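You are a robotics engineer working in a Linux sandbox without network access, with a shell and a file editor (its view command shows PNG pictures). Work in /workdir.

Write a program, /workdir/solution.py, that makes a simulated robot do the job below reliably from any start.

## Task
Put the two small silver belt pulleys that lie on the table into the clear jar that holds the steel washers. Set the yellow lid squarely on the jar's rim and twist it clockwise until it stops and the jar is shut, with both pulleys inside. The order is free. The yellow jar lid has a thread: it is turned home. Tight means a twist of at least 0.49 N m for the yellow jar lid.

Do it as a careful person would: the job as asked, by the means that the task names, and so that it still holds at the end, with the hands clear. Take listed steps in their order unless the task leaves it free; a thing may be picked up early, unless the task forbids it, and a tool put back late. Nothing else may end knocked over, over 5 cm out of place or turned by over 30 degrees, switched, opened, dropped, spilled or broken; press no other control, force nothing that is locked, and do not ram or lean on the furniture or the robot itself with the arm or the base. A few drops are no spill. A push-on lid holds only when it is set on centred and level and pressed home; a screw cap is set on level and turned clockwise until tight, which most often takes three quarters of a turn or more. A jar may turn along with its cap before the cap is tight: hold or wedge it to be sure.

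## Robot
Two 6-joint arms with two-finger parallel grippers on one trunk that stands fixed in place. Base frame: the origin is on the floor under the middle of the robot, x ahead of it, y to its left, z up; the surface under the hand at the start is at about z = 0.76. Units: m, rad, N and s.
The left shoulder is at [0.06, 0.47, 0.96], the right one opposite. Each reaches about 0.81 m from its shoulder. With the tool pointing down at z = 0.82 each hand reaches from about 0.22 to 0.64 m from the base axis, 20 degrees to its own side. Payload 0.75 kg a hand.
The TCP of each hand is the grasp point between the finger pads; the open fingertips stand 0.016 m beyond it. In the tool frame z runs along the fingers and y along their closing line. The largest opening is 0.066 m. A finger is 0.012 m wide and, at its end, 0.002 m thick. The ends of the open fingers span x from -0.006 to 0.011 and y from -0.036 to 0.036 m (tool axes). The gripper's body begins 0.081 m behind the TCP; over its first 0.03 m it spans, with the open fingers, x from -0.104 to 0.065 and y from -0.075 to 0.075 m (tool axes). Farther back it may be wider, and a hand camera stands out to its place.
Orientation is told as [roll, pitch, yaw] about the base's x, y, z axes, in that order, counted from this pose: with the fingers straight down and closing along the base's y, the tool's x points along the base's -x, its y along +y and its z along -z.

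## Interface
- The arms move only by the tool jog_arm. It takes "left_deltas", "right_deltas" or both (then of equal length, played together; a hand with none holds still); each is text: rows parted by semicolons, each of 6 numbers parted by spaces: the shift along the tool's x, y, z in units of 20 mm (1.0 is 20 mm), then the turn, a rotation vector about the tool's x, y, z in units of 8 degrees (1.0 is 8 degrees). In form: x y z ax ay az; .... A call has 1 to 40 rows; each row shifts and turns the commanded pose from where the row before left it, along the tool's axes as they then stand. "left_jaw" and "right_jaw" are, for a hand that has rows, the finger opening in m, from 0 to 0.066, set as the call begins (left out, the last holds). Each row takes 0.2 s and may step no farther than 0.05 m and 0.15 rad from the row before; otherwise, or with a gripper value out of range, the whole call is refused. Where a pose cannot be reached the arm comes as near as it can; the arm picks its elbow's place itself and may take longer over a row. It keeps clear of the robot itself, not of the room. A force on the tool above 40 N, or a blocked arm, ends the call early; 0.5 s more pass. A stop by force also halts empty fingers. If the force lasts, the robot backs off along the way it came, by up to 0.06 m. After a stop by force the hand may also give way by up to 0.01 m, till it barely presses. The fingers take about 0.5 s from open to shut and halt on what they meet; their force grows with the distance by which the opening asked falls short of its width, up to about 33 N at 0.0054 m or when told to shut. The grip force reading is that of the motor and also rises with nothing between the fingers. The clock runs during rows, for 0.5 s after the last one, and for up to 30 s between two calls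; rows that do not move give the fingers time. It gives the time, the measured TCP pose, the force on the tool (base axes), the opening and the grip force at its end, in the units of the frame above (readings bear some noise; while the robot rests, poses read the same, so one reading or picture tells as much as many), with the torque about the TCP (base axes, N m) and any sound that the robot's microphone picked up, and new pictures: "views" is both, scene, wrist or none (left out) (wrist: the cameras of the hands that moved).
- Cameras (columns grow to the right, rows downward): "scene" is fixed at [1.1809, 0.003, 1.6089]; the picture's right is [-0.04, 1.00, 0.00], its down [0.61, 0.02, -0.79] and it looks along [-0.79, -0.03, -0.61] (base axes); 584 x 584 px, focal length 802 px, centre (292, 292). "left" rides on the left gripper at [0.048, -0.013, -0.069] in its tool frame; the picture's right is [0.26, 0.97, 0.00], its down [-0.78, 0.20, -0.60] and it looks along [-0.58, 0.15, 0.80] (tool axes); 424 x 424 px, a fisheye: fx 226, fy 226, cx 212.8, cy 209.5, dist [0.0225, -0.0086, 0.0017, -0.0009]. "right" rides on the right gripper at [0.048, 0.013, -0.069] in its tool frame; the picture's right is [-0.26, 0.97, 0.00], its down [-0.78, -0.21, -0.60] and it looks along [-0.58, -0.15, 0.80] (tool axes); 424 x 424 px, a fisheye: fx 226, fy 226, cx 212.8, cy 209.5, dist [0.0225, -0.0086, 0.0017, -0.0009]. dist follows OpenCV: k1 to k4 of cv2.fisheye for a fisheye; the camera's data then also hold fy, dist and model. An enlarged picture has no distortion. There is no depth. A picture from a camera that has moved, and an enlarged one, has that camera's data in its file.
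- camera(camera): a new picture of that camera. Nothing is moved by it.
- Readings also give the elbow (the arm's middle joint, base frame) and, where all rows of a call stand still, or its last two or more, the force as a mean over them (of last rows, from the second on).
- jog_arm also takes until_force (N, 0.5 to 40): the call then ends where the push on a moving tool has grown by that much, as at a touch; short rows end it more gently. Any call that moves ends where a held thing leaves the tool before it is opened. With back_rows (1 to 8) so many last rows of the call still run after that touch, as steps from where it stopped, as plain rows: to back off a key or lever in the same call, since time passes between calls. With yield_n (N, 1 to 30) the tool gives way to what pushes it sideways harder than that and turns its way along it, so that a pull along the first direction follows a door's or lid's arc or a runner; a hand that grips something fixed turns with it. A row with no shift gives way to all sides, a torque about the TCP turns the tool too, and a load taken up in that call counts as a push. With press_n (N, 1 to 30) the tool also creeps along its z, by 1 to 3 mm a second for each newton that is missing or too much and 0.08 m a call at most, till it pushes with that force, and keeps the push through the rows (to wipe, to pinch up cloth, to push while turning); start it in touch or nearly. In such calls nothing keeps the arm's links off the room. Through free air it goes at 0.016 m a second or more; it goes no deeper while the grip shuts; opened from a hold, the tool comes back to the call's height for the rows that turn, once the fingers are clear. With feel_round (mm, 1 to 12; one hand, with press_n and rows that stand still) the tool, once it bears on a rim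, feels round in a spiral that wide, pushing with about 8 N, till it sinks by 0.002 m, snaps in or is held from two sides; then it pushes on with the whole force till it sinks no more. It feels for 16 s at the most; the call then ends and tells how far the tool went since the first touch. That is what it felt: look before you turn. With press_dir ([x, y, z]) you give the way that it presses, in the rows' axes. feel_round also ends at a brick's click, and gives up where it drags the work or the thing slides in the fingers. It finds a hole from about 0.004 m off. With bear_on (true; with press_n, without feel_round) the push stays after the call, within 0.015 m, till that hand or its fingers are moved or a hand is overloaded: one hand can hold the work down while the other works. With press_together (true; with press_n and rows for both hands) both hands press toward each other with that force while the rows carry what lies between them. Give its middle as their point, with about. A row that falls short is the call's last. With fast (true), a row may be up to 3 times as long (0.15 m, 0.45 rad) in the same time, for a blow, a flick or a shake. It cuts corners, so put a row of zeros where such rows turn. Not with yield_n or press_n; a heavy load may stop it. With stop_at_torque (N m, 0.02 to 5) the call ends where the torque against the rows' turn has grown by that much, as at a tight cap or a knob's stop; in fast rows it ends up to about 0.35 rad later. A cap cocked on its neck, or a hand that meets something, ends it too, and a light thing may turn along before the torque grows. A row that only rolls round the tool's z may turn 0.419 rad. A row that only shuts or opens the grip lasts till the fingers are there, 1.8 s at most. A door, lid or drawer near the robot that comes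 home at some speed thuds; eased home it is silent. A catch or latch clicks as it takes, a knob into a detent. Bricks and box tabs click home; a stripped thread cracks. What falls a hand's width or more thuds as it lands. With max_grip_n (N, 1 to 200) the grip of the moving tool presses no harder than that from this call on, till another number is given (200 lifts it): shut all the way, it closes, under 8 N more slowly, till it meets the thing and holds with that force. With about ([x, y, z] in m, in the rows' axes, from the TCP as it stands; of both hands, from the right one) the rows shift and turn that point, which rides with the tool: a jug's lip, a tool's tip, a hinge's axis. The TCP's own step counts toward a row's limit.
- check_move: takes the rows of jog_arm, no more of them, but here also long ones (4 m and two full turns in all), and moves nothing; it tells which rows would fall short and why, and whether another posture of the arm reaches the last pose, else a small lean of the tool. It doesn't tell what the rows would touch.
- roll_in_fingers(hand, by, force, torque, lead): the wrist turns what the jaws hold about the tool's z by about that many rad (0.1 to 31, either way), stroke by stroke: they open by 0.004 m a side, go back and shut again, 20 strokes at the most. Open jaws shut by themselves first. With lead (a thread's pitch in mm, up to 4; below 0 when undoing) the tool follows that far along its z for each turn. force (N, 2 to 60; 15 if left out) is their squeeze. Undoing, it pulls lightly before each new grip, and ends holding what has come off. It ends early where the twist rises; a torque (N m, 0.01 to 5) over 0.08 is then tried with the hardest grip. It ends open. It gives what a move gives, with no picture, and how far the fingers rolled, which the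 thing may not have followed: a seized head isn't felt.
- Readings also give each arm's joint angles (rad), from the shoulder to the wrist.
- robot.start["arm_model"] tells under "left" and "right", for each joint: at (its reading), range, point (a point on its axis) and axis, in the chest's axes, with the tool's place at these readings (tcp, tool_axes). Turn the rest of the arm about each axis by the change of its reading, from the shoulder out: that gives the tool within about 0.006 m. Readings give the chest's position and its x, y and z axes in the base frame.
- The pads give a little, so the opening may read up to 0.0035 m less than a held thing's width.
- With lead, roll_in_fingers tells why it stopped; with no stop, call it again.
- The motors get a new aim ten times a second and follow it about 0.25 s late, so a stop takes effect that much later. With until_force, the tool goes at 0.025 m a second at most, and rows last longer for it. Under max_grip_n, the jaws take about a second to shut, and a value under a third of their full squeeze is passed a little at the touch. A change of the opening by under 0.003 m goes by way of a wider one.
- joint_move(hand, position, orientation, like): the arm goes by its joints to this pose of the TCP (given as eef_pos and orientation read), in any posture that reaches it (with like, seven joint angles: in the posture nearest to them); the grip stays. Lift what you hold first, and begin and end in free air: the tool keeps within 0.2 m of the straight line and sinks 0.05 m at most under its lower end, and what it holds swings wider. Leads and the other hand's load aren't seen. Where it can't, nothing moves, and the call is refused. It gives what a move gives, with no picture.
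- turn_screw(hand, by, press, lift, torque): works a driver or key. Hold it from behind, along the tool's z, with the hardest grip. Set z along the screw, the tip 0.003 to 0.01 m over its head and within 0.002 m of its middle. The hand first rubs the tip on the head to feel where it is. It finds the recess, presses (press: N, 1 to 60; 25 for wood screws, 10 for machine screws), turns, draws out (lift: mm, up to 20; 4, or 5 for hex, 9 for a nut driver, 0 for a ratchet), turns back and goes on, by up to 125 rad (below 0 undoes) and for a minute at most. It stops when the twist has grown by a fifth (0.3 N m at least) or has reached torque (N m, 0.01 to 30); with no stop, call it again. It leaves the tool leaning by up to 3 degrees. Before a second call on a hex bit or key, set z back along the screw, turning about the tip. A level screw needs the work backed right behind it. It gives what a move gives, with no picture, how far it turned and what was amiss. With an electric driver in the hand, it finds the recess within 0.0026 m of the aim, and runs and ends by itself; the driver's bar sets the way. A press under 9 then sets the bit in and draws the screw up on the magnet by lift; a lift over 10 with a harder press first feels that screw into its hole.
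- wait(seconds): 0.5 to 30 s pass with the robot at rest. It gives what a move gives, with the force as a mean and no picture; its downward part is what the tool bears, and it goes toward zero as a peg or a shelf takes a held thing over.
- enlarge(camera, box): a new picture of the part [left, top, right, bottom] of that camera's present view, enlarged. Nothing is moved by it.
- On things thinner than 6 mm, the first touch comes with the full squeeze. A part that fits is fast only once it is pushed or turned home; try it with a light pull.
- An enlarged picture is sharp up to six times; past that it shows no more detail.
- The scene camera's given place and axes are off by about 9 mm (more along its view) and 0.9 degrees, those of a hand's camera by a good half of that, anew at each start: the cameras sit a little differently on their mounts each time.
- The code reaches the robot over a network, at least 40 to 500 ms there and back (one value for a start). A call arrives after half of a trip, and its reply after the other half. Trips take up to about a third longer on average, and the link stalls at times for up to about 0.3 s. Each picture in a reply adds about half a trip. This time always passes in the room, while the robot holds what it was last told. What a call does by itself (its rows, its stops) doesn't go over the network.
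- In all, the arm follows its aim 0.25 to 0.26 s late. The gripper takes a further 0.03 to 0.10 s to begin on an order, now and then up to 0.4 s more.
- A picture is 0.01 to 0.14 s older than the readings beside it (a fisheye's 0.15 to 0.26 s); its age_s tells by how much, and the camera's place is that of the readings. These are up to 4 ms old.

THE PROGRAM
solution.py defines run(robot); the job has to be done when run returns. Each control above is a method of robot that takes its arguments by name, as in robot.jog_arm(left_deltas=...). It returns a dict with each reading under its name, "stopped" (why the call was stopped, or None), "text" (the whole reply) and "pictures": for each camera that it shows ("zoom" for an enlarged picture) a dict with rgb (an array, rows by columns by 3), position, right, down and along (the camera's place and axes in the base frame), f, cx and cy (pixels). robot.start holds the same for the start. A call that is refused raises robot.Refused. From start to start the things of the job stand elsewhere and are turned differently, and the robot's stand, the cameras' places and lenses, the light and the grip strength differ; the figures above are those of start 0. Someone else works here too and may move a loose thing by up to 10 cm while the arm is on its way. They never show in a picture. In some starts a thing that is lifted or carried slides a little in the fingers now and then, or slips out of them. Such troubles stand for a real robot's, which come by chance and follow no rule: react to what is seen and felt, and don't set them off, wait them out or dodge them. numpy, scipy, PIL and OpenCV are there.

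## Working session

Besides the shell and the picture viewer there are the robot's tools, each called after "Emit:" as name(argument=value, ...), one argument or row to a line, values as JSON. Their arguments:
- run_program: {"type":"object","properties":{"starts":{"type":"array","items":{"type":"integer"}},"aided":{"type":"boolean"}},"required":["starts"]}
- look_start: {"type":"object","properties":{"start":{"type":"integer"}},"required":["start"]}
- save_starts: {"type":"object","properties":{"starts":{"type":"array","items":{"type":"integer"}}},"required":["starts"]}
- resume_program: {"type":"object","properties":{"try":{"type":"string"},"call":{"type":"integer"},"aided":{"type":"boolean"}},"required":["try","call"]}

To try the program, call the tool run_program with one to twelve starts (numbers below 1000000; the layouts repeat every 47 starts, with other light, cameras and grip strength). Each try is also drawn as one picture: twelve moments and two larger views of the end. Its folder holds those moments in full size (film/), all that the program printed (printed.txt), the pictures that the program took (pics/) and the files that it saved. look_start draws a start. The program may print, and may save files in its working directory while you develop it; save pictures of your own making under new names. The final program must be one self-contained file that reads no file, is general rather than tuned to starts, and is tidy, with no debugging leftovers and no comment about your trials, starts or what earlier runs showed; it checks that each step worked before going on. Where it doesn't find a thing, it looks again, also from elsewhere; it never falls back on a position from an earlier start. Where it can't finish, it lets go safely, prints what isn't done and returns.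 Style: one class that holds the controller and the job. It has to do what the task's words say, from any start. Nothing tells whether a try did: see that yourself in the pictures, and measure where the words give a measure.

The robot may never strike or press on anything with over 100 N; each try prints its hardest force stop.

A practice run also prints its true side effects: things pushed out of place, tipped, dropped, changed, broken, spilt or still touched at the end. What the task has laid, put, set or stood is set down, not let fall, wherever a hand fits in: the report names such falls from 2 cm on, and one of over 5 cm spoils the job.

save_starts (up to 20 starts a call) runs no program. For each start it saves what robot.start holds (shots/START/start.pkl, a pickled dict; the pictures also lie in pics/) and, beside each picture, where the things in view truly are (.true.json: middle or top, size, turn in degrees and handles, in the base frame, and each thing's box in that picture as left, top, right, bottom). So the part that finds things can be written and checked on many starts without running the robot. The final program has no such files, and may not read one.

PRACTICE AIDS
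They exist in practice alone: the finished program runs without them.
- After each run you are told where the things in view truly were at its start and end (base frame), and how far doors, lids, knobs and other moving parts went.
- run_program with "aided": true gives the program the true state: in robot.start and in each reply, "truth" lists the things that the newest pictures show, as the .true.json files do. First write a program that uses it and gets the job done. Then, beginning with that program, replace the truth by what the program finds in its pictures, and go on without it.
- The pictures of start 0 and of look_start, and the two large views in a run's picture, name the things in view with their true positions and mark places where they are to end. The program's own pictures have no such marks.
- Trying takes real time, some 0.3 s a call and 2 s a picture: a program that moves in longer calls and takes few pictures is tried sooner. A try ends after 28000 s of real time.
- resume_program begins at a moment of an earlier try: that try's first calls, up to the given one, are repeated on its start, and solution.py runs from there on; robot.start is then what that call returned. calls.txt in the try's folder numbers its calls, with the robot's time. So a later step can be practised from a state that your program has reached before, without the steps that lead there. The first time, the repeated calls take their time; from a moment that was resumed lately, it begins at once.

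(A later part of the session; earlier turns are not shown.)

Emit:
run_program(
  starts=[1,3,22],
  aided=true,
)

```text
start 1: the program ran to its end; ended at 191 s after 159 calls; force stops 0; side effects: none; picture: runs/014_start1/film.png
truly, at the start (base frame, m): belt pulley middle [0.433, 0.206, 0.768], turned -73.0 degrees; washer jar middle [0.402, -0.077, 0.808], turned 82.0 degrees; belt pulley middle [0.255, 0.121, 0.768], turned -64.0 degrees; yellow jar lid middle [0.41, -0.17, 0.775], turned -90.0 degrees; steel washer middle [0.402, -0.076, 0.774], turned 142.0 degrees; steel washer middle [0.402, -0.076, 0.768], turned 102.0 degrees; yellow sticky flag middle [0.585, 0.148, 0.777], turned 85.0 degrees; eraser middle [0.55, -0.32, 0.766], turned -110.0 degrees; yellow sticky flag middle [0.624, -0.118, 0.76], turned 138.0 degrees; yellow sticky flag middle [0.649, 0.131, 0.779], turned 178.0 degrees; black board middle [0.684, 0.124, 0.768], turned -92.0 degrees; small screwdriver middle [0.663, -0.194, 0.767], turned -53.0 degrees
truly, at the end (base frame, m): belt pulley middle [0.41, -0.077, 0.783], turned 167.0 degrees; washer jar middle [0.407, -0.078, 0.808], turned 3.0 degrees; belt pulley middle [0.392, -0.071, 0.784], turned 135.0 degrees; yellow jar lid middle [0.407, -0.078, 0.845], turned -52.0 degrees; steel washer middle [0.409, -0.079, 0.774], turned 64.0 degrees; steel washer middle [0.407, -0.078, 0.771], turned 43.0 degrees; steel washer middle [0.408, -0.078, 0.768], turned 23.0 degrees; steel washer middle [0.407, -0.078, 0.765], turned 3.0 degrees; yellow sticky flag middle [0.624, -0.118, 0.76], turned 138.0 degrees; eraser middle [0.55, -0.32, 0.766], turned -110.0 degrees; yellow sticky flag middle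 [0.585, 0.148, 0.777], turned 85.0 degrees; small screwdriver middle [0.663, -0.194, 0.767], turned -53.0 degrees; yellow sticky flag middle [0.649, 0.131, 0.779], turned 178.0 degrees; sticky note pad middle [0.71, -0.239, 0.769], turned -70.0 degrees; driver bit middle [0.729, -0.198, 0.763], turned -88.0 degrees; black board middle [0.684, 0.124, 0.768], turned -92.0 degrees
truly, parts that move: cardboard box lid turns from 0 (shut) to 150 (open) degrees: -0 at the start, -0 to -0 on the way, -0 at the end

start 3: the program ran to its end; ended at 168 s after 138 calls; force stops 0; side effects: none; picture: runs/014_start3/film.png
truly, at the start (base frame, m): belt pulley middle [0.431, 0.699, 0.768], turned -162.0 degrees; washer jar middle [0.502, 0.44, 0.808], turned 19.0 degrees; belt pulley middle [0.537, 0.624, 0.768], turned -55.0 degrees; steel washer middle [0.503, 0.44, 0.774], turned 79.0 degrees; yellow jar lid middle [0.622, 0.523, 0.775], turned -45.0 degrees
truly, at the end (base frame, m): washer jar middle [0.5, 0.439, 0.808], turned -56.0 degrees; yellow jar lid middle [0.5, 0.439, 0.845], turned -5.0 degrees; steel washer middle [0.501, 0.438, 0.774], turned 4.0 degrees; steel washer middle [0.501, 0.438, 0.768], turned -36.0 degrees; eraser middle [0.827, 0.516, 0.766], turned -65.0 degrees; yellow sticky flag middle [0.736, 0.711, 0.76], turned -177.0 degrees; small screwdriver middle [0.818, 0.685, 0.767], turned -8.0 degrees; yellow sticky flag middle [0.521, 0.872, 0.777], turned 130.0 degrees
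truly, parts that move: control box power switch turns from -9 (shut) to 9 (open) degrees: 9 at the start, 9 to 9 on the way, 9 at the end

start 22: the program ran to its end; ended at 32 s after 27 calls; force stops 0; side effects: none; picture: runs/014_start22/film.png
truly, at the start (base frame, m): belt pulley middle [0.622, -0.504, 0.768], turned 74.0 degrees; washer jar middle [0.42, -0.532, 0.808], turned 162.0 degrees; belt pulley middle [0.641, -0.366, 0.768], turned 20.0 degrees; steel washer middle [0.419, -0.531, 0.774], turned -138.0 degrees; steel washer middle [0.42, -0.532, 0.771], turned -158.0 degrees; steel washer middle [0.419, -0.531, 0.768], turned -178.0 degrees; steel washer middle [0.42, -0.532, 0.765], turned 162.0 degrees
truly, at the end (base frame, m): belt pulley middle [0.675, -0.477, 0.768], turned 86.0 degrees; washer jar middle [0.42, -0.532, 0.808], turned 162.0 degrees; belt pulley middle [0.641, -0.366, 0.768], turned 20.0 degrees; yellow sticky flag middle [0.801, -0.592, 0.777], turned 40.0 degrees; steel washer middle [0.42, -0.532, 0.771], turned -158.0 degrees; steel washer middle [0.419, -0.531, 0.774], turned -138.0 degrees; steel washer middle [0.42, -0.532, 0.765], turned 162.0 degrees; steel washer middle [0.419, -0.531, 0.768], turned -178.0 degrees; yellow sticky flag middle [0.835, -0.649, 0.779], turned 133.0 degrees; yellow jar lid middle [0.453, -0.693, 0.775], turned -135.0 degrees; black board middle [0.854, -0.679, 0.768], turned -137.0 degrees; yellow sticky flag middle [0.641, -0.807, 0.76], turned 93.0 degrees; small screwdriver middle [0.614, -0.889, 0.767], turned -98.0 degrees; white block middle [1.019, -0.515, 0.883]; cardboard box middle [1.034, -0.532, 0.816], turned -138.0 degrees; cardboard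 box lid middle [1.036, -0.535, 0.874], turned to -0.0 degrees (shut 0.0, open 150.0)
truly, parts that move: cardboard box lid turns from 0 (shut) to 150 (open) degrees: -0 at the start, -0 to -0 on the way, -0 at the end
^^^^^^
  File "solution.py", line 745, in f
    try: r = getattr(JarJob, n)(s, *a, **k)
             ~~~~~~~~~~~~~~~~~~^^^^^^^^^^^^
  File "solution.py", line 635, in take
    self.require_sight(hand, name, 0.01)
    ~~~~~~~~~~~~~~~~~~^^^^^^^^^^^^^^^^^^
  File "solution.py", line 623, in require_sight
    raise RuntimeError("lost sight of the " + name)
RuntimeError: lost sight of the first pulley
```

```bash
cd /workdir && ls runs | tail -4 && grep -v "fish True" runs/014_start1/trace.txt | sed 's/ T\[[^]]*, \([-0-9.]*\)\]/ Tz\1/' | cut -c1-170 | awk '/> cap/{f=1} f||/TRUTH|errors|>|False/'
```

```text
013_start8
014_start1
014_start22
014_start3
  0   0.0 > park left
  2   1.9 > park right
  4   4.1 > overview ['lid', 'jar', 'first pulley', 'second pulley']
  9   4.1 > stow first pulley
  9   4.1 > fetch left first pulley
  9   4.1 > engage left first pulley
  9   4.1 > park right
 11  10.2    see l lid fish  False [ 0.3857 -0.1565  0.76  ] rel [0. 0. 0.]
 11  10.2    see l lid fish MOVED False [ 0.3857 -0.1565  0.76  ] rel [0. 0. 0.]
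 12  10.2    see l second pulley fish  False [0.2319 0.1348 0.76  ] rel [0. 0. 0.]
 15  13.8    see l second pulley fish  False [0.2457 0.1299 0.76  ] rel [0. 0. 0.]
 15  13.8    see l second pulley fish  False [0.2457 0.1299 0.76  ] rel [0. 0. 0.]
 15  13.8    see l second pulley fish MOVED False [0.2457 0.1299 0.76  ] rel [0. 0. 0.]
 15  13.8    see l second pulley fish  False [0.2457 0.1299 0.76  ] rel [0. 0. 0.]
 15  13.8    see l second pulley fish MOVED False [0.2457 0.1299 0.76  ] rel [0. 0. 0.]
 18  18.8    see l second pulley fish  False [0.2528 0.1239 0.76  ] rel [0. 0. 0.]
 18  18.8    see l second pulley fish MOVED False [0.2528 0.1239 0.76  ] rel [0. 0. 0.]
      errors [  1.   0.  -2.  37. -34.  86.  -2.   2.   1.  10.  -4.  -8. -10.   7.   5.]
 21  22.4    see l second pulley fish  False [0.2532 0.1234 0.76  ] rel [0. 0. 0.]
 21  22.4 > plan_grip left first pulley 0.04
 21  22.4 > take left first pulley 0.04
      TRUTH pulley [0.434, 0.207, 0.768] y-72 t0 | pulley [0.255, 0.121, 0.768] y-64 t0 | jar [0.402, -0.077, 0.808] y82 t0 | lid [0.41, -0.17, 0.775] y-90 t0 |
 37  42.1    see l second pulley fish  False [0.2545 0.1186 0.76  ] rel [0. 0. 0.]
 37  42.1    see l second pulley fish MOVED False [0.2545 0.1186 0.76  ] rel [0. 0. 0.]
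 40  44.0    see l jar zoom  False [ 0.3975 -0.0829  0.7602] rel [0. 0. 0.]
 40  44.0    see l second pulley fish  False [0.2538 0.119  0.76  ] rel [0. 0. 0.]
 40  44.0    see l second pulley fish MOVED False [0.2538 0.119  0.76  ] rel [0. 0. 0.]
 44  50.2 > let_go left 0.022
      TRUTH pulley [0.401, -0.074, 0.783] y-112 t51 | pulley [0.255, 0.121, 0.768] y-64 t0 | jar [0.402, -0.077, 0.808] y82 t0 | lid [0.41, -0.17, 0.775] y-90 t0 |
 47  53.8 > stow second pulley
 47  53.8 > fetch right second pulley
 47  53.8 > engage right second pulley
 47  53.8 > park left
      errors [ -1.   2.   1. -37.   7.  10.  -2.  -0.  -1.   4.   0.   0.  -1.   7.   1.]
 61  74.1 > plan_grip right second pulley 0.04
 61  74.1 > take right second pulley 0.04
      TRUTH pulley [0.401, -0.074, 0.783] y-112 t51 | pulley [0.256, 0.121, 0.768] y-64 t0 | jar [0.402, -0.077, 0.808] y82 t0 | lid [0.41, -0.17, 0.775] y-90 t0 |
 83 105.5 > let_go right 0.022
      TRUTH pulley [0.401, -0.073, 0.783] y-112 t56 | pulley [0.391, -0.088, 0.786] y-149 t19 | jar [0.402, -0.077, 0.808] y82 t0 | lid [0.41, -0.17, 0.775] y-90 t0 |
 86 109.0 > cap
 86 109.0 > fetch right lid [ 0.4014 -0.0808  0.8322]
 86 109.0 > engage right lid
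 86 109.0 > park left
      errors [ -3.   2.  10. -36.   2.  12.  -2.   2.   2.   4.   0.  -0.  -1.   9.   2.]
 87 110.8    mv r err [-0.6  0.7 -0.3] [ 0.4071 -0.1731  0.9047] z[0.1 0.1] F[15.2, 13.1, -0.3] Tz0.01 o0.0215
 89 110.8    see r lid zoom  True [ 0.4077 -0.1738  0.7599] rel [ 0.  -0.1 -0.2]
 89 110.8    see r jar fish  True [ 0.4015 -0.0807  0.7602] rel [-0.1  0.  -0.1]
 89 110.8 > plan_grip right lid 0.066 [ 0.4014 -0.0808  0.8322]
      plan z [ 0.0386  0.0781 -0.9962] x [-0.4411 -0.8932 -0.0872]
 89 110.8 > take right lid 0.066
 90 113.3    mv r err [-0.7  0.6 -0.3] [ 0.407  -0.1735  0.9047] z[2.4 4.6] F[10.8, 9.2, -1.8] Tz0.04 o0.0660
 91 115.4    mv r err [-0.5 -0.3  2.4] [ 0.4072 -0.1744  0.8237] z[2.2 4.4] F[3.3, 1.6, 6.0] Tz0.13 o0.0660
 93 115.4    see r lid zoom  True [ 0.408  -0.1738  0.7599] rel [ 0.  -0.2 -0.2]
 93 115.4    see r jar fish  True [ 0.4016 -0.0807  0.7603] rel [-0.2  0.1  0.1]
 94 117.2    mv r err [-0.   0.3 -1.5] [ 0.4079 -0.174   0.8098] z[2.2 4.4] F[2.9, 2.8, 5.1] Tz0.07 o0.0660
 95 118.9    mv r err [0.6 0.8 0.3] [ 0.4086 -0.1734  0.7856] z[2.1 4.5] F[2.5, 3.6, 5.9] Tz0.08 o0.0660
 96 120.1    mv r err [-1.2 -2.1 -2.2] [ 0.4068 -0.1764  0.7831] z[2.1 4.5] F[10.8, 9.8, -5.7] Tz-0.01 o0.0660
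 97 121.3    mv r err [-1.3 -1.3  0.6] [ 0.4066 -0.1756  0.7859] z[2.2 4.4] F[-3.0, -2.5, -8.5] Tz-0.04 o0.0660
 98 122.6    mv r err [-0.3  0.7  1.7] [ 0.4077 -0.1736  0.787 ] z[2.4 4.6] F[-9.2, -7.4, 2.3] Tz-0.09 o0.0660
       [ 0.4089 -0.1725  0.7885] z[2.5 4.7] F[-4.1, -5.4, 3.1] Tz-0.01 o0.0507
      TRUTH pulley [0.401, -0.073, 0.783] y-112 t56 | pulley [0.391, -0.088, 0.786] y-149 t19 | jar [0.402, -0.077, 0.808] y82 t0 | lid [0.41, -0.169, 0.776] y-90 t0 |
101 127.2    mv r err [-0.8 -0.7  0.6] [ 0.4081 -0.1731  0.9056] z[2.8 4.9] F[-1.0, -1.3, -9.1] Tz0.0 o0.0507
102 129.2    mv r err [-0.1  1.5  1.4] [ 0.4191 -0.0435  0.9064] z[2.6 4.6] F[-16.4, -20.9, -3.8] Tz0.0 o0.0507
104 129.2    see r jar zoom  True [ 0.4015 -0.0807  0.7603] rel [-0.  -0.2 -0.1]
105 131.5    mv r err [-0.5  1.1 -2. ] [ 0.4018 -0.0783  0.8989] z[2.5 4.7] F[10.3, 12.9, -3.2] Tz-0.03 o0.0507
106 132.7    mv r err [-0.6  0.8  1.1] [ 0.4017 -0.0786  0.891 ] z[2.5 4.7] F[2.2, 3.2, 6.1] Tz-0.01 o0.0507
107 133.9    mv r err [-0.3 -0.4 -0.5] [ 0.402  -0.0799  0.8894] z[2.4 4.6] F[3.0, 4.0, 5.5] Tz0.04 o0.0507
108 135.2    mv r err [2.  1.1 1.5] [ 0.4043 -0.0783  0.8914] z[3.  5.1] F[-1.2, -0.4, 1.9] Tz0.02 o0.0507
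109 136.4    mv r err [-3.3 -2.6 -6.1] [ 0.399  -0.0821  0.8838] z[2.2 4.2] F[9.1, 9.4, 5.1] Tz-0.05 o0.0507
111 138.2    mv r err [1.8 1.1 6.5] [ 0.404  -0.0783  0.8834] z[3.1 5.3] F[-2.0, -2.5, 5.7] Tz-0.04 o0.0507
112 140.2    mv r err [0.  1.2 2.7] [ 0.4023 -0.0782  0.8616] z[2.8 5.1] F[3.0, 3.3, 6.0] Tz0.05 o0.0507
112 140.2 > let_go right 0.066
       [ 0.4021 -0.0782  0.8614] z[2.7 5.1] F[-0.2, 1.8, 0.6] Tz0.04 o0.0661
      TRUTH pulley [0.402, -0.072, 0.783] y-113 t56 | pulley [0.392, -0.088, 0.784] y-147 t1 | jar [0.403, -0.075, 0.808] y81 t0 | lid [0.403, -0.075, 0.847] y-90 t0 |
115 144.7    mv r err [-0.4 -1.1 -1.1] [ 0.4016 -0.0793  0.9039] z[2.2 4.6] F[-2.4, -1.7, -8.5] Tz-0.02 o0.0661
115 144.7 > engage right jar
115 144.7 > park left
      errors [ -3.   3.   8. -35.   1.  14.  -2.   2.   2.   4.   0.  -0.  -1.   9.   2.]
116 146.4    mv r err [-0.  -0.7 -0.5] [ 0.4015 -0.0814  0.9145] z[ 0.1 -0.2] F[-12.3, -14.9, -2.5] Tz0.02 o0.0661
118 146.4    see r jar zoom  True [ 0.402  -0.0799  0.7603] rel [0.8 1.6 0.1]
118 146.4 > take right jar 0.066
119 152.6    mv r err [0.5 0.6 0.5] [ 0.4026 -0.0792  0.9055] z[0.1 0.1] F[1.8, 1.4, 4.4] Tz-0.02 o0.0661
120 153.8    mv r err [1.4 2.1 3.3] [ 0.4035 -0.0778  0.8946] z[0.2 0.4] F[4.1, 3.8, 5.6] Tz-0.05 o0.0661
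122 153.8    see r jar zoom  True [ 0.4022 -0.0798  0.7603] rel [ 0.3  0.3 -0. ]
123 155.7    mv r err [0.2 1.  1.2] [ 0.4024 -0.0787  0.8824] z[0.2 0.3] F[2.3, 4.2, 6.5] Tz-0.02 o0.0661
124 157.3    mv r err [ 0.6 -0.7  1.1] [ 0.4028 -0.0805  0.8564] z[-0.1 -0. ] F[2.9, 4.2, 5.4] Tz0.01 o0.0661
125 158.5    mv r err [-0.1 -1.3 -0.7] [ 0.4022 -0.0811  0.8546] z[-0.2 -0.1] F[4.2, 4.5, 5.4] Tz0.06 o0.0661
126 159.7    mv r err [ 1.2  1.1 -0.2] [ 0.4034 -0.0786  0.8551] z[0.3 0.1] F[-14.6, -16.5, -0.4] Tz0.01 o0.0661
127 160.9    mv r err [ 1.4 -2.2 -1.1] [ 0.4036 -0.082   0.8541] z[-0.  -0.2] F[15.1, 17.4, -4.0] Tz-0.01 o0.0661
       [ 0.4031 -0.0828  0.8545] z[-0.2 -0.1] F[10.0, 11.3, -0.3] Tz-0.03 o0.0514
      TRUTH pulley [0.403, -0.073, 0.783] y-113 t54 | jar [0.403, -0.077, 0.809] y81 t2 | lid [0.404, -0.078, 0.848] y-91 t2 |
130 164.6    mv r err [0.8 2.9 8.5] [ 0.404  -0.0799  0.853 ] z[0.1 0.8] F[5.3, 6.6, 16.0] Tz-0.04 o0.0515
      TRUTH pulley [0.403, -0.072, 0.783] y-114 t55 | jar [0.403, -0.076, 0.808] y80 t1 | lid [0.404, -0.076, 0.848] y-91 t1 |
132 166.0 turn 20 [ 0.4054 -0.0792  0.8532] z[0.4 1.1] F[2.2, 3.7, 13.1] Tz0.11 o0.0515
133 167.2 turn 40 [ 0.4057 -0.0795  0.853 ] z[0.6 1. ] F[5.5, 5.9, 13.6] Tz0.06 o0.0515
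      TRUTH jar [0.405, -0.074, 0.808] y70 t1 | lid [0.406, -0.075, 0.848] y-131 t2 |
135 168.7 turn 60 [ 0.4056 -0.08    0.8531] z[0.5 0.9] F[6.8, 7.3, 14.0] Tz0.07 o0.0515
136 169.9 turn 80 [ 0.4059 -0.0804  0.8529] z[0.6 0.8] F[-3.0, -3.0, 10.8] Tz0.06 o0.0515
      TRUTH jar [0.406, -0.074, 0.808] y65 t2 | lid [0.406, -0.075, 0.847] y-172 t2 |
138 171.3 turn 100 [ 0.4062 -0.0806  0.8525] z[0.7 0.7] F[3.7, 2.9, 12.2] Tz0.05 o0.0515
139 172.5 turn 120 [ 0.4065 -0.0811  0.8523] z[0.5 0.8] F[-4.7, -8.4, 8.7] Tz0.02 o0.0515
      TRUTH jar [0.408, -0.075, 0.808] y58 t2 | lid [0.407, -0.076, 0.847] y148 t2 |
141 173.9 turn 140 [ 0.4063 -0.0813  0.8522] z[0.5 0.8] F[-5.0, -6.8, 9.1] Tz0.08 o0.0514
142 175.2 turn 160 [ 0.4063 -0.0815  0.8519] z[0.5 0.7] F[-4.6, -6.1, 10.1] Tz0.06 o0.0514
      TRUTH jar [0.408, -0.076, 0.808] y53 t1 | lid [0.407, -0.077, 0.846] y108 t1 |
144 176.6 turn 180 [ 0.4064 -0.0822  0.8518] z[0.4 0.6] F[-4.3, -6.6, 8.9] Tz0.06 o0.0514
145 177.8 turn 200 [ 0.4064 -0.0824  0.8515] z[0.2 0.5] F[6.3, 5.2, 12.9] Tz0.09 o0.0514
      TRUTH jar [0.408, -0.078, 0.808] y46 t1 | lid [0.408, -0.078, 0.846] y68 t1 |
147 179.4 turn 220 [ 0.4065 -0.0827  0.8509] z[0.3 0.5] F[3.1, 1.1, 10.8] Tz0.05 o0.0514
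148 180.7 turn 240 [ 0.406  -0.0827  0.8506] z[0.2 0.5] F[4.5, 3.0, 12.0] Tz0.07 o0.0514
      TRUTH jar [0.407, -0.078, 0.808] y40 t0 | lid [0.407, -0.078, 0.845] y28 t0 |
150 182.1 turn 260 [ 0.406  -0.0823  0.8504] z[0.4 0.4] F[7.2, 5.5, 12.4] Tz0.07 o0.0514
151 183.3 turn 280 [ 0.4059 -0.0824  0.8503] z[0.3 0.4] F[-2.1, -3.1, 7.5] Tz0.08 o0.0514
      TRUTH jar [0.407, -0.078, 0.808] y39 t0 | lid [0.407, -0.078, 0.845] y-12 t0 |
153 184.7 turn 300 [ 0.4061 -0.0819  0.8502] z[0.3 0.4] F[-2.9, -4.9, 9.1] Tz0.08 o0.0514
154 185.9 turn 320 [ 0.4063 -0.0816  0.8501] z[0.4 0.5] F[4.1, 2.1, 8.9] Tz0.07 o0.0514
      TRUTH jar [0.407, -0.077, 0.808] y2 t0 | lid [0.407, -0.078, 0.845] y-52 t0 |
156 187.4    mv r err [-0.4 -0.4 -0.4] [ 0.4059 -0.082   0.8502] z[0.3 0.4] F[-5.4, -6.6, 2.2] Tz-0.05 o0.0514
156 187.4 > let_go right 0.066
       [ 0.4045 -0.0837  0.8488] z[-0.1 -0.1] F[-8.7, -9.7, 1.6] Tz-0.02 o0.0661
      TRUTH pulley [0.41, -0.077, 0.783] y167 t56 | pulley [0.392, -0.071, 0.784] y135 t1 | jar [0.407, -0.078, 0.808] y3 t0 | lid [0.407, -0.078, 0.845] y-52 t0 |
159 191.2    mv r err [-1.3 -1.1  1.9] [ 0.4032 -0.0848  0.9069] z[-0.5 -0.2] F[-2.8, -2.5, -8.3] Tz-0.04 o0.0661
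```

```bash
cd /workdir && grep -E "turn|TRUTH" runs/014_start3/trace.txt | tail -28 | sed 's/ T\[[^]]*, \([-0-9.]*\)\]/ Tz\1/' | cut -c1-150; head -40 runs/014_start22/trace.txt | sed 's/ F\[.*//' | cut -c1-150 | tail -16
```

```text
      TRUTH pulley [0.502, 0.441, 0.8] y153 t0 | pulley [0.5, 0.441, 0.784] y-77 t0 | jar [0.501, 0.44, 0.808] y20 t0 | lid [0.501, 0.44, 0.847] y-45 
      TRUTH jar [0.501, 0.44, 0.808] y20 t0 | lid [0.501, 0.44, 0.847] y-45 t0 |
      TRUTH jar [0.502, 0.439, 0.808] y19 t1 | lid [0.503, 0.439, 0.848] y-45 t1 |
111 139.4 turn 20 [0.4971 0.4356 0.8542] z[ 1.3 -0.6] F[2.3, -0.9, 15.9] Tz0.15 o0.0514
112 140.7 turn 40 [0.4969 0.4351 0.854 ] z[ 1.4 -0.6] F[3.2, -0.5, 18.3] Tz0.21 o0.0514
      TRUTH jar [0.505, 0.44, 0.808] y10 t1 | lid [0.504, 0.439, 0.847] y-84 t1 |
114 142.4 turn 60 [0.4968 0.4347 0.8541] z[ 1.4 -0.7] F[-0.5, -0.3, 16.0] Tz0.21 o0.0514
115 143.8 turn 80 [0.4964 0.4347 0.8541] z[ 1.2 -0.6] F[-3.2, -0.3, 15.3] Tz0.06 o0.0514
      TRUTH jar [0.505, 0.439, 0.809] y6 t2 | lid [0.504, 0.439, 0.847] y-125 t2 |
117 145.6 turn 100 [0.496  0.435  0.8538] z[ 1.2 -0.6] F[-4.1, -0.2, 16.7] Tz0.13 o0.0514
118 147.0 turn 120 [0.496  0.4353 0.8536] z[ 1.2 -0.5] F[3.2, -1.1, 17.3] Tz0.15 o0.0514
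      TRUTH jar [0.505, 0.439, 0.809] y3 t2 | lid [0.503, 0.439, 0.847] y-165 t2 |
120 148.7 turn 140 [0.4959 0.4355 0.8534] z[ 1.2 -0.5] F[0.2, -0.4, 15.4] Tz0.11 o0.0514
121 150.0 turn 160 [0.496  0.4354 0.8535] z[ 1.1 -0.5] F[-4.4, -0.1, 14.2] Tz0.1 o0.0514
      TRUTH jar [0.505, 0.439, 0.809] y0 t2 | lid [0.503, 0.44, 0.846] y155 t2 |
123 151.7 turn 180 [0.4959 0.4352 0.8532] z[ 1.2 -0.5] F[1.8, -1.4, 13.9] Tz0.05 o0.0514
124 153.0 turn 200 [0.4958 0.4351 0.853 ] z[ 1.1 -0.4] F[0.7, -1.9, 13.2] Tz0.08 o0.0514
      TRUTH jar [0.504, 0.439, 0.809] y-3 t2 | lid [0.503, 0.439, 0.846] y115 t2 |
126 154.7 turn 220 [0.4958 0.4352 0.8525] z[ 1.1 -0.4] F[-6.3, -1.2, 12.5] Tz0.09 o0.0514
127 156.0 turn 240 [0.4958 0.4351 0.8523] z[ 1.1 -0.4] F[4.7, -1.6, 14.3] Tz0.22 o0.0514
      TRUTH jar [0.504, 0.439, 0.808] y-5 t2 | lid [0.503, 0.439, 0.846] y75 t2 |
129 157.6 turn 260 [0.4957 0.435  0.8521] z[ 1.1 -0.4] F[-1.6, -1.7, 12.3] Tz0.07 o0.0514
130 158.9 turn 280 [0.4952 0.4347 0.8519] z[ 1.  -0.4] F[2.1, -1.8, 13.5] Tz0.25 o0.0514
      TRUTH jar [0.503, 0.438, 0.808] y-17 t1 | lid [0.503, 0.439, 0.845] y35 t1 |
132 160.6 turn 300 [0.4941 0.4343 0.8518] z[ 0.6 -0.4] F[-5.4, -1.2, 13.7] Tz0.25 o0.0514
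133 161.9 turn 320 [0.4938 0.4356 0.8519] z[ 0.6 -0.1] F[1.6, -1.4, 16.0] Tz0.28 o0.0514
      TRUTH jar [0.501, 0.439, 0.808] y-57 t1 | lid [0.501, 0.44, 0.845] y-5 t1 |
      TRUTH jar [0.5, 0.439, 0.808] y-56 t0 | lid [0.5, 0.439, 0.845] y-5 t0 |
 21  25.3    see r first pulley zoom  True [ 0.6244 -0.5056  0.76  ] rel [-0.1 -0.1 -0.3]
 21  25.3    see r second pulley fish  True [ 0.643  -0.3668  0.7601] rel [-0.3  0.1  0.2]
 21  25.3 > plan_grip right first pulley 0.04
      plan z [ 0.1733 -0.0109 -0.9848] x [-0.9829  0.0616 -0.1736]
 21  25.3 > take right first pulley 0.04
 22  27.6    mv r err [-2.  -0.5  1.2] [ 0.6204 -0.5057  0.9062] z[ 9.8 -0.6]
 23  29.8    mv r err [2.5 0.3 1.4] [ 0.6249 -0.5049  0.8181] z[10.1 -0.6]
 25  29.8    see r first pulley zoom  False [ 0.6243 -0.5053  0.76  ] rel [0. 0. 0.]
 25  29.8    see r first pulley zoom MOVED False [ 0.6243 -0.5053  0.76  ] rel [0. 0. 0.]
 26  29.8    see r first pulley zoom  False [ 0.6243 -0.5053  0.76  ] rel [0. 0. 0.]
 26  29.8    see r first pulley zoom MOVED False [ 0.6243 -0.5053  0.76  ] rel [0. 0. 0.]
 27  29.8    see r first pulley zoom  False [ 0.6243 -0.5053  0.76  ] rel [0. 0. 0.]
 27  29.8    see r first pulley zoom MOVED False [ 0.6243 -0.5053  0.76  ] rel [0. 0. 0.]
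 27  29.8    see r second pulley fish  False [ 0.643  -0.3668  0.7601] rel [0. 0. 0.]
 27  29.8    see r second pulley fish  False [ 0.643  -0.3668  0.7601] rel [0. 0. 0.]
 27  29.8    see r second pulley fish MOVED False [ 0.643  -0.3668  0.7601] rel [0. 0. 0.]
```

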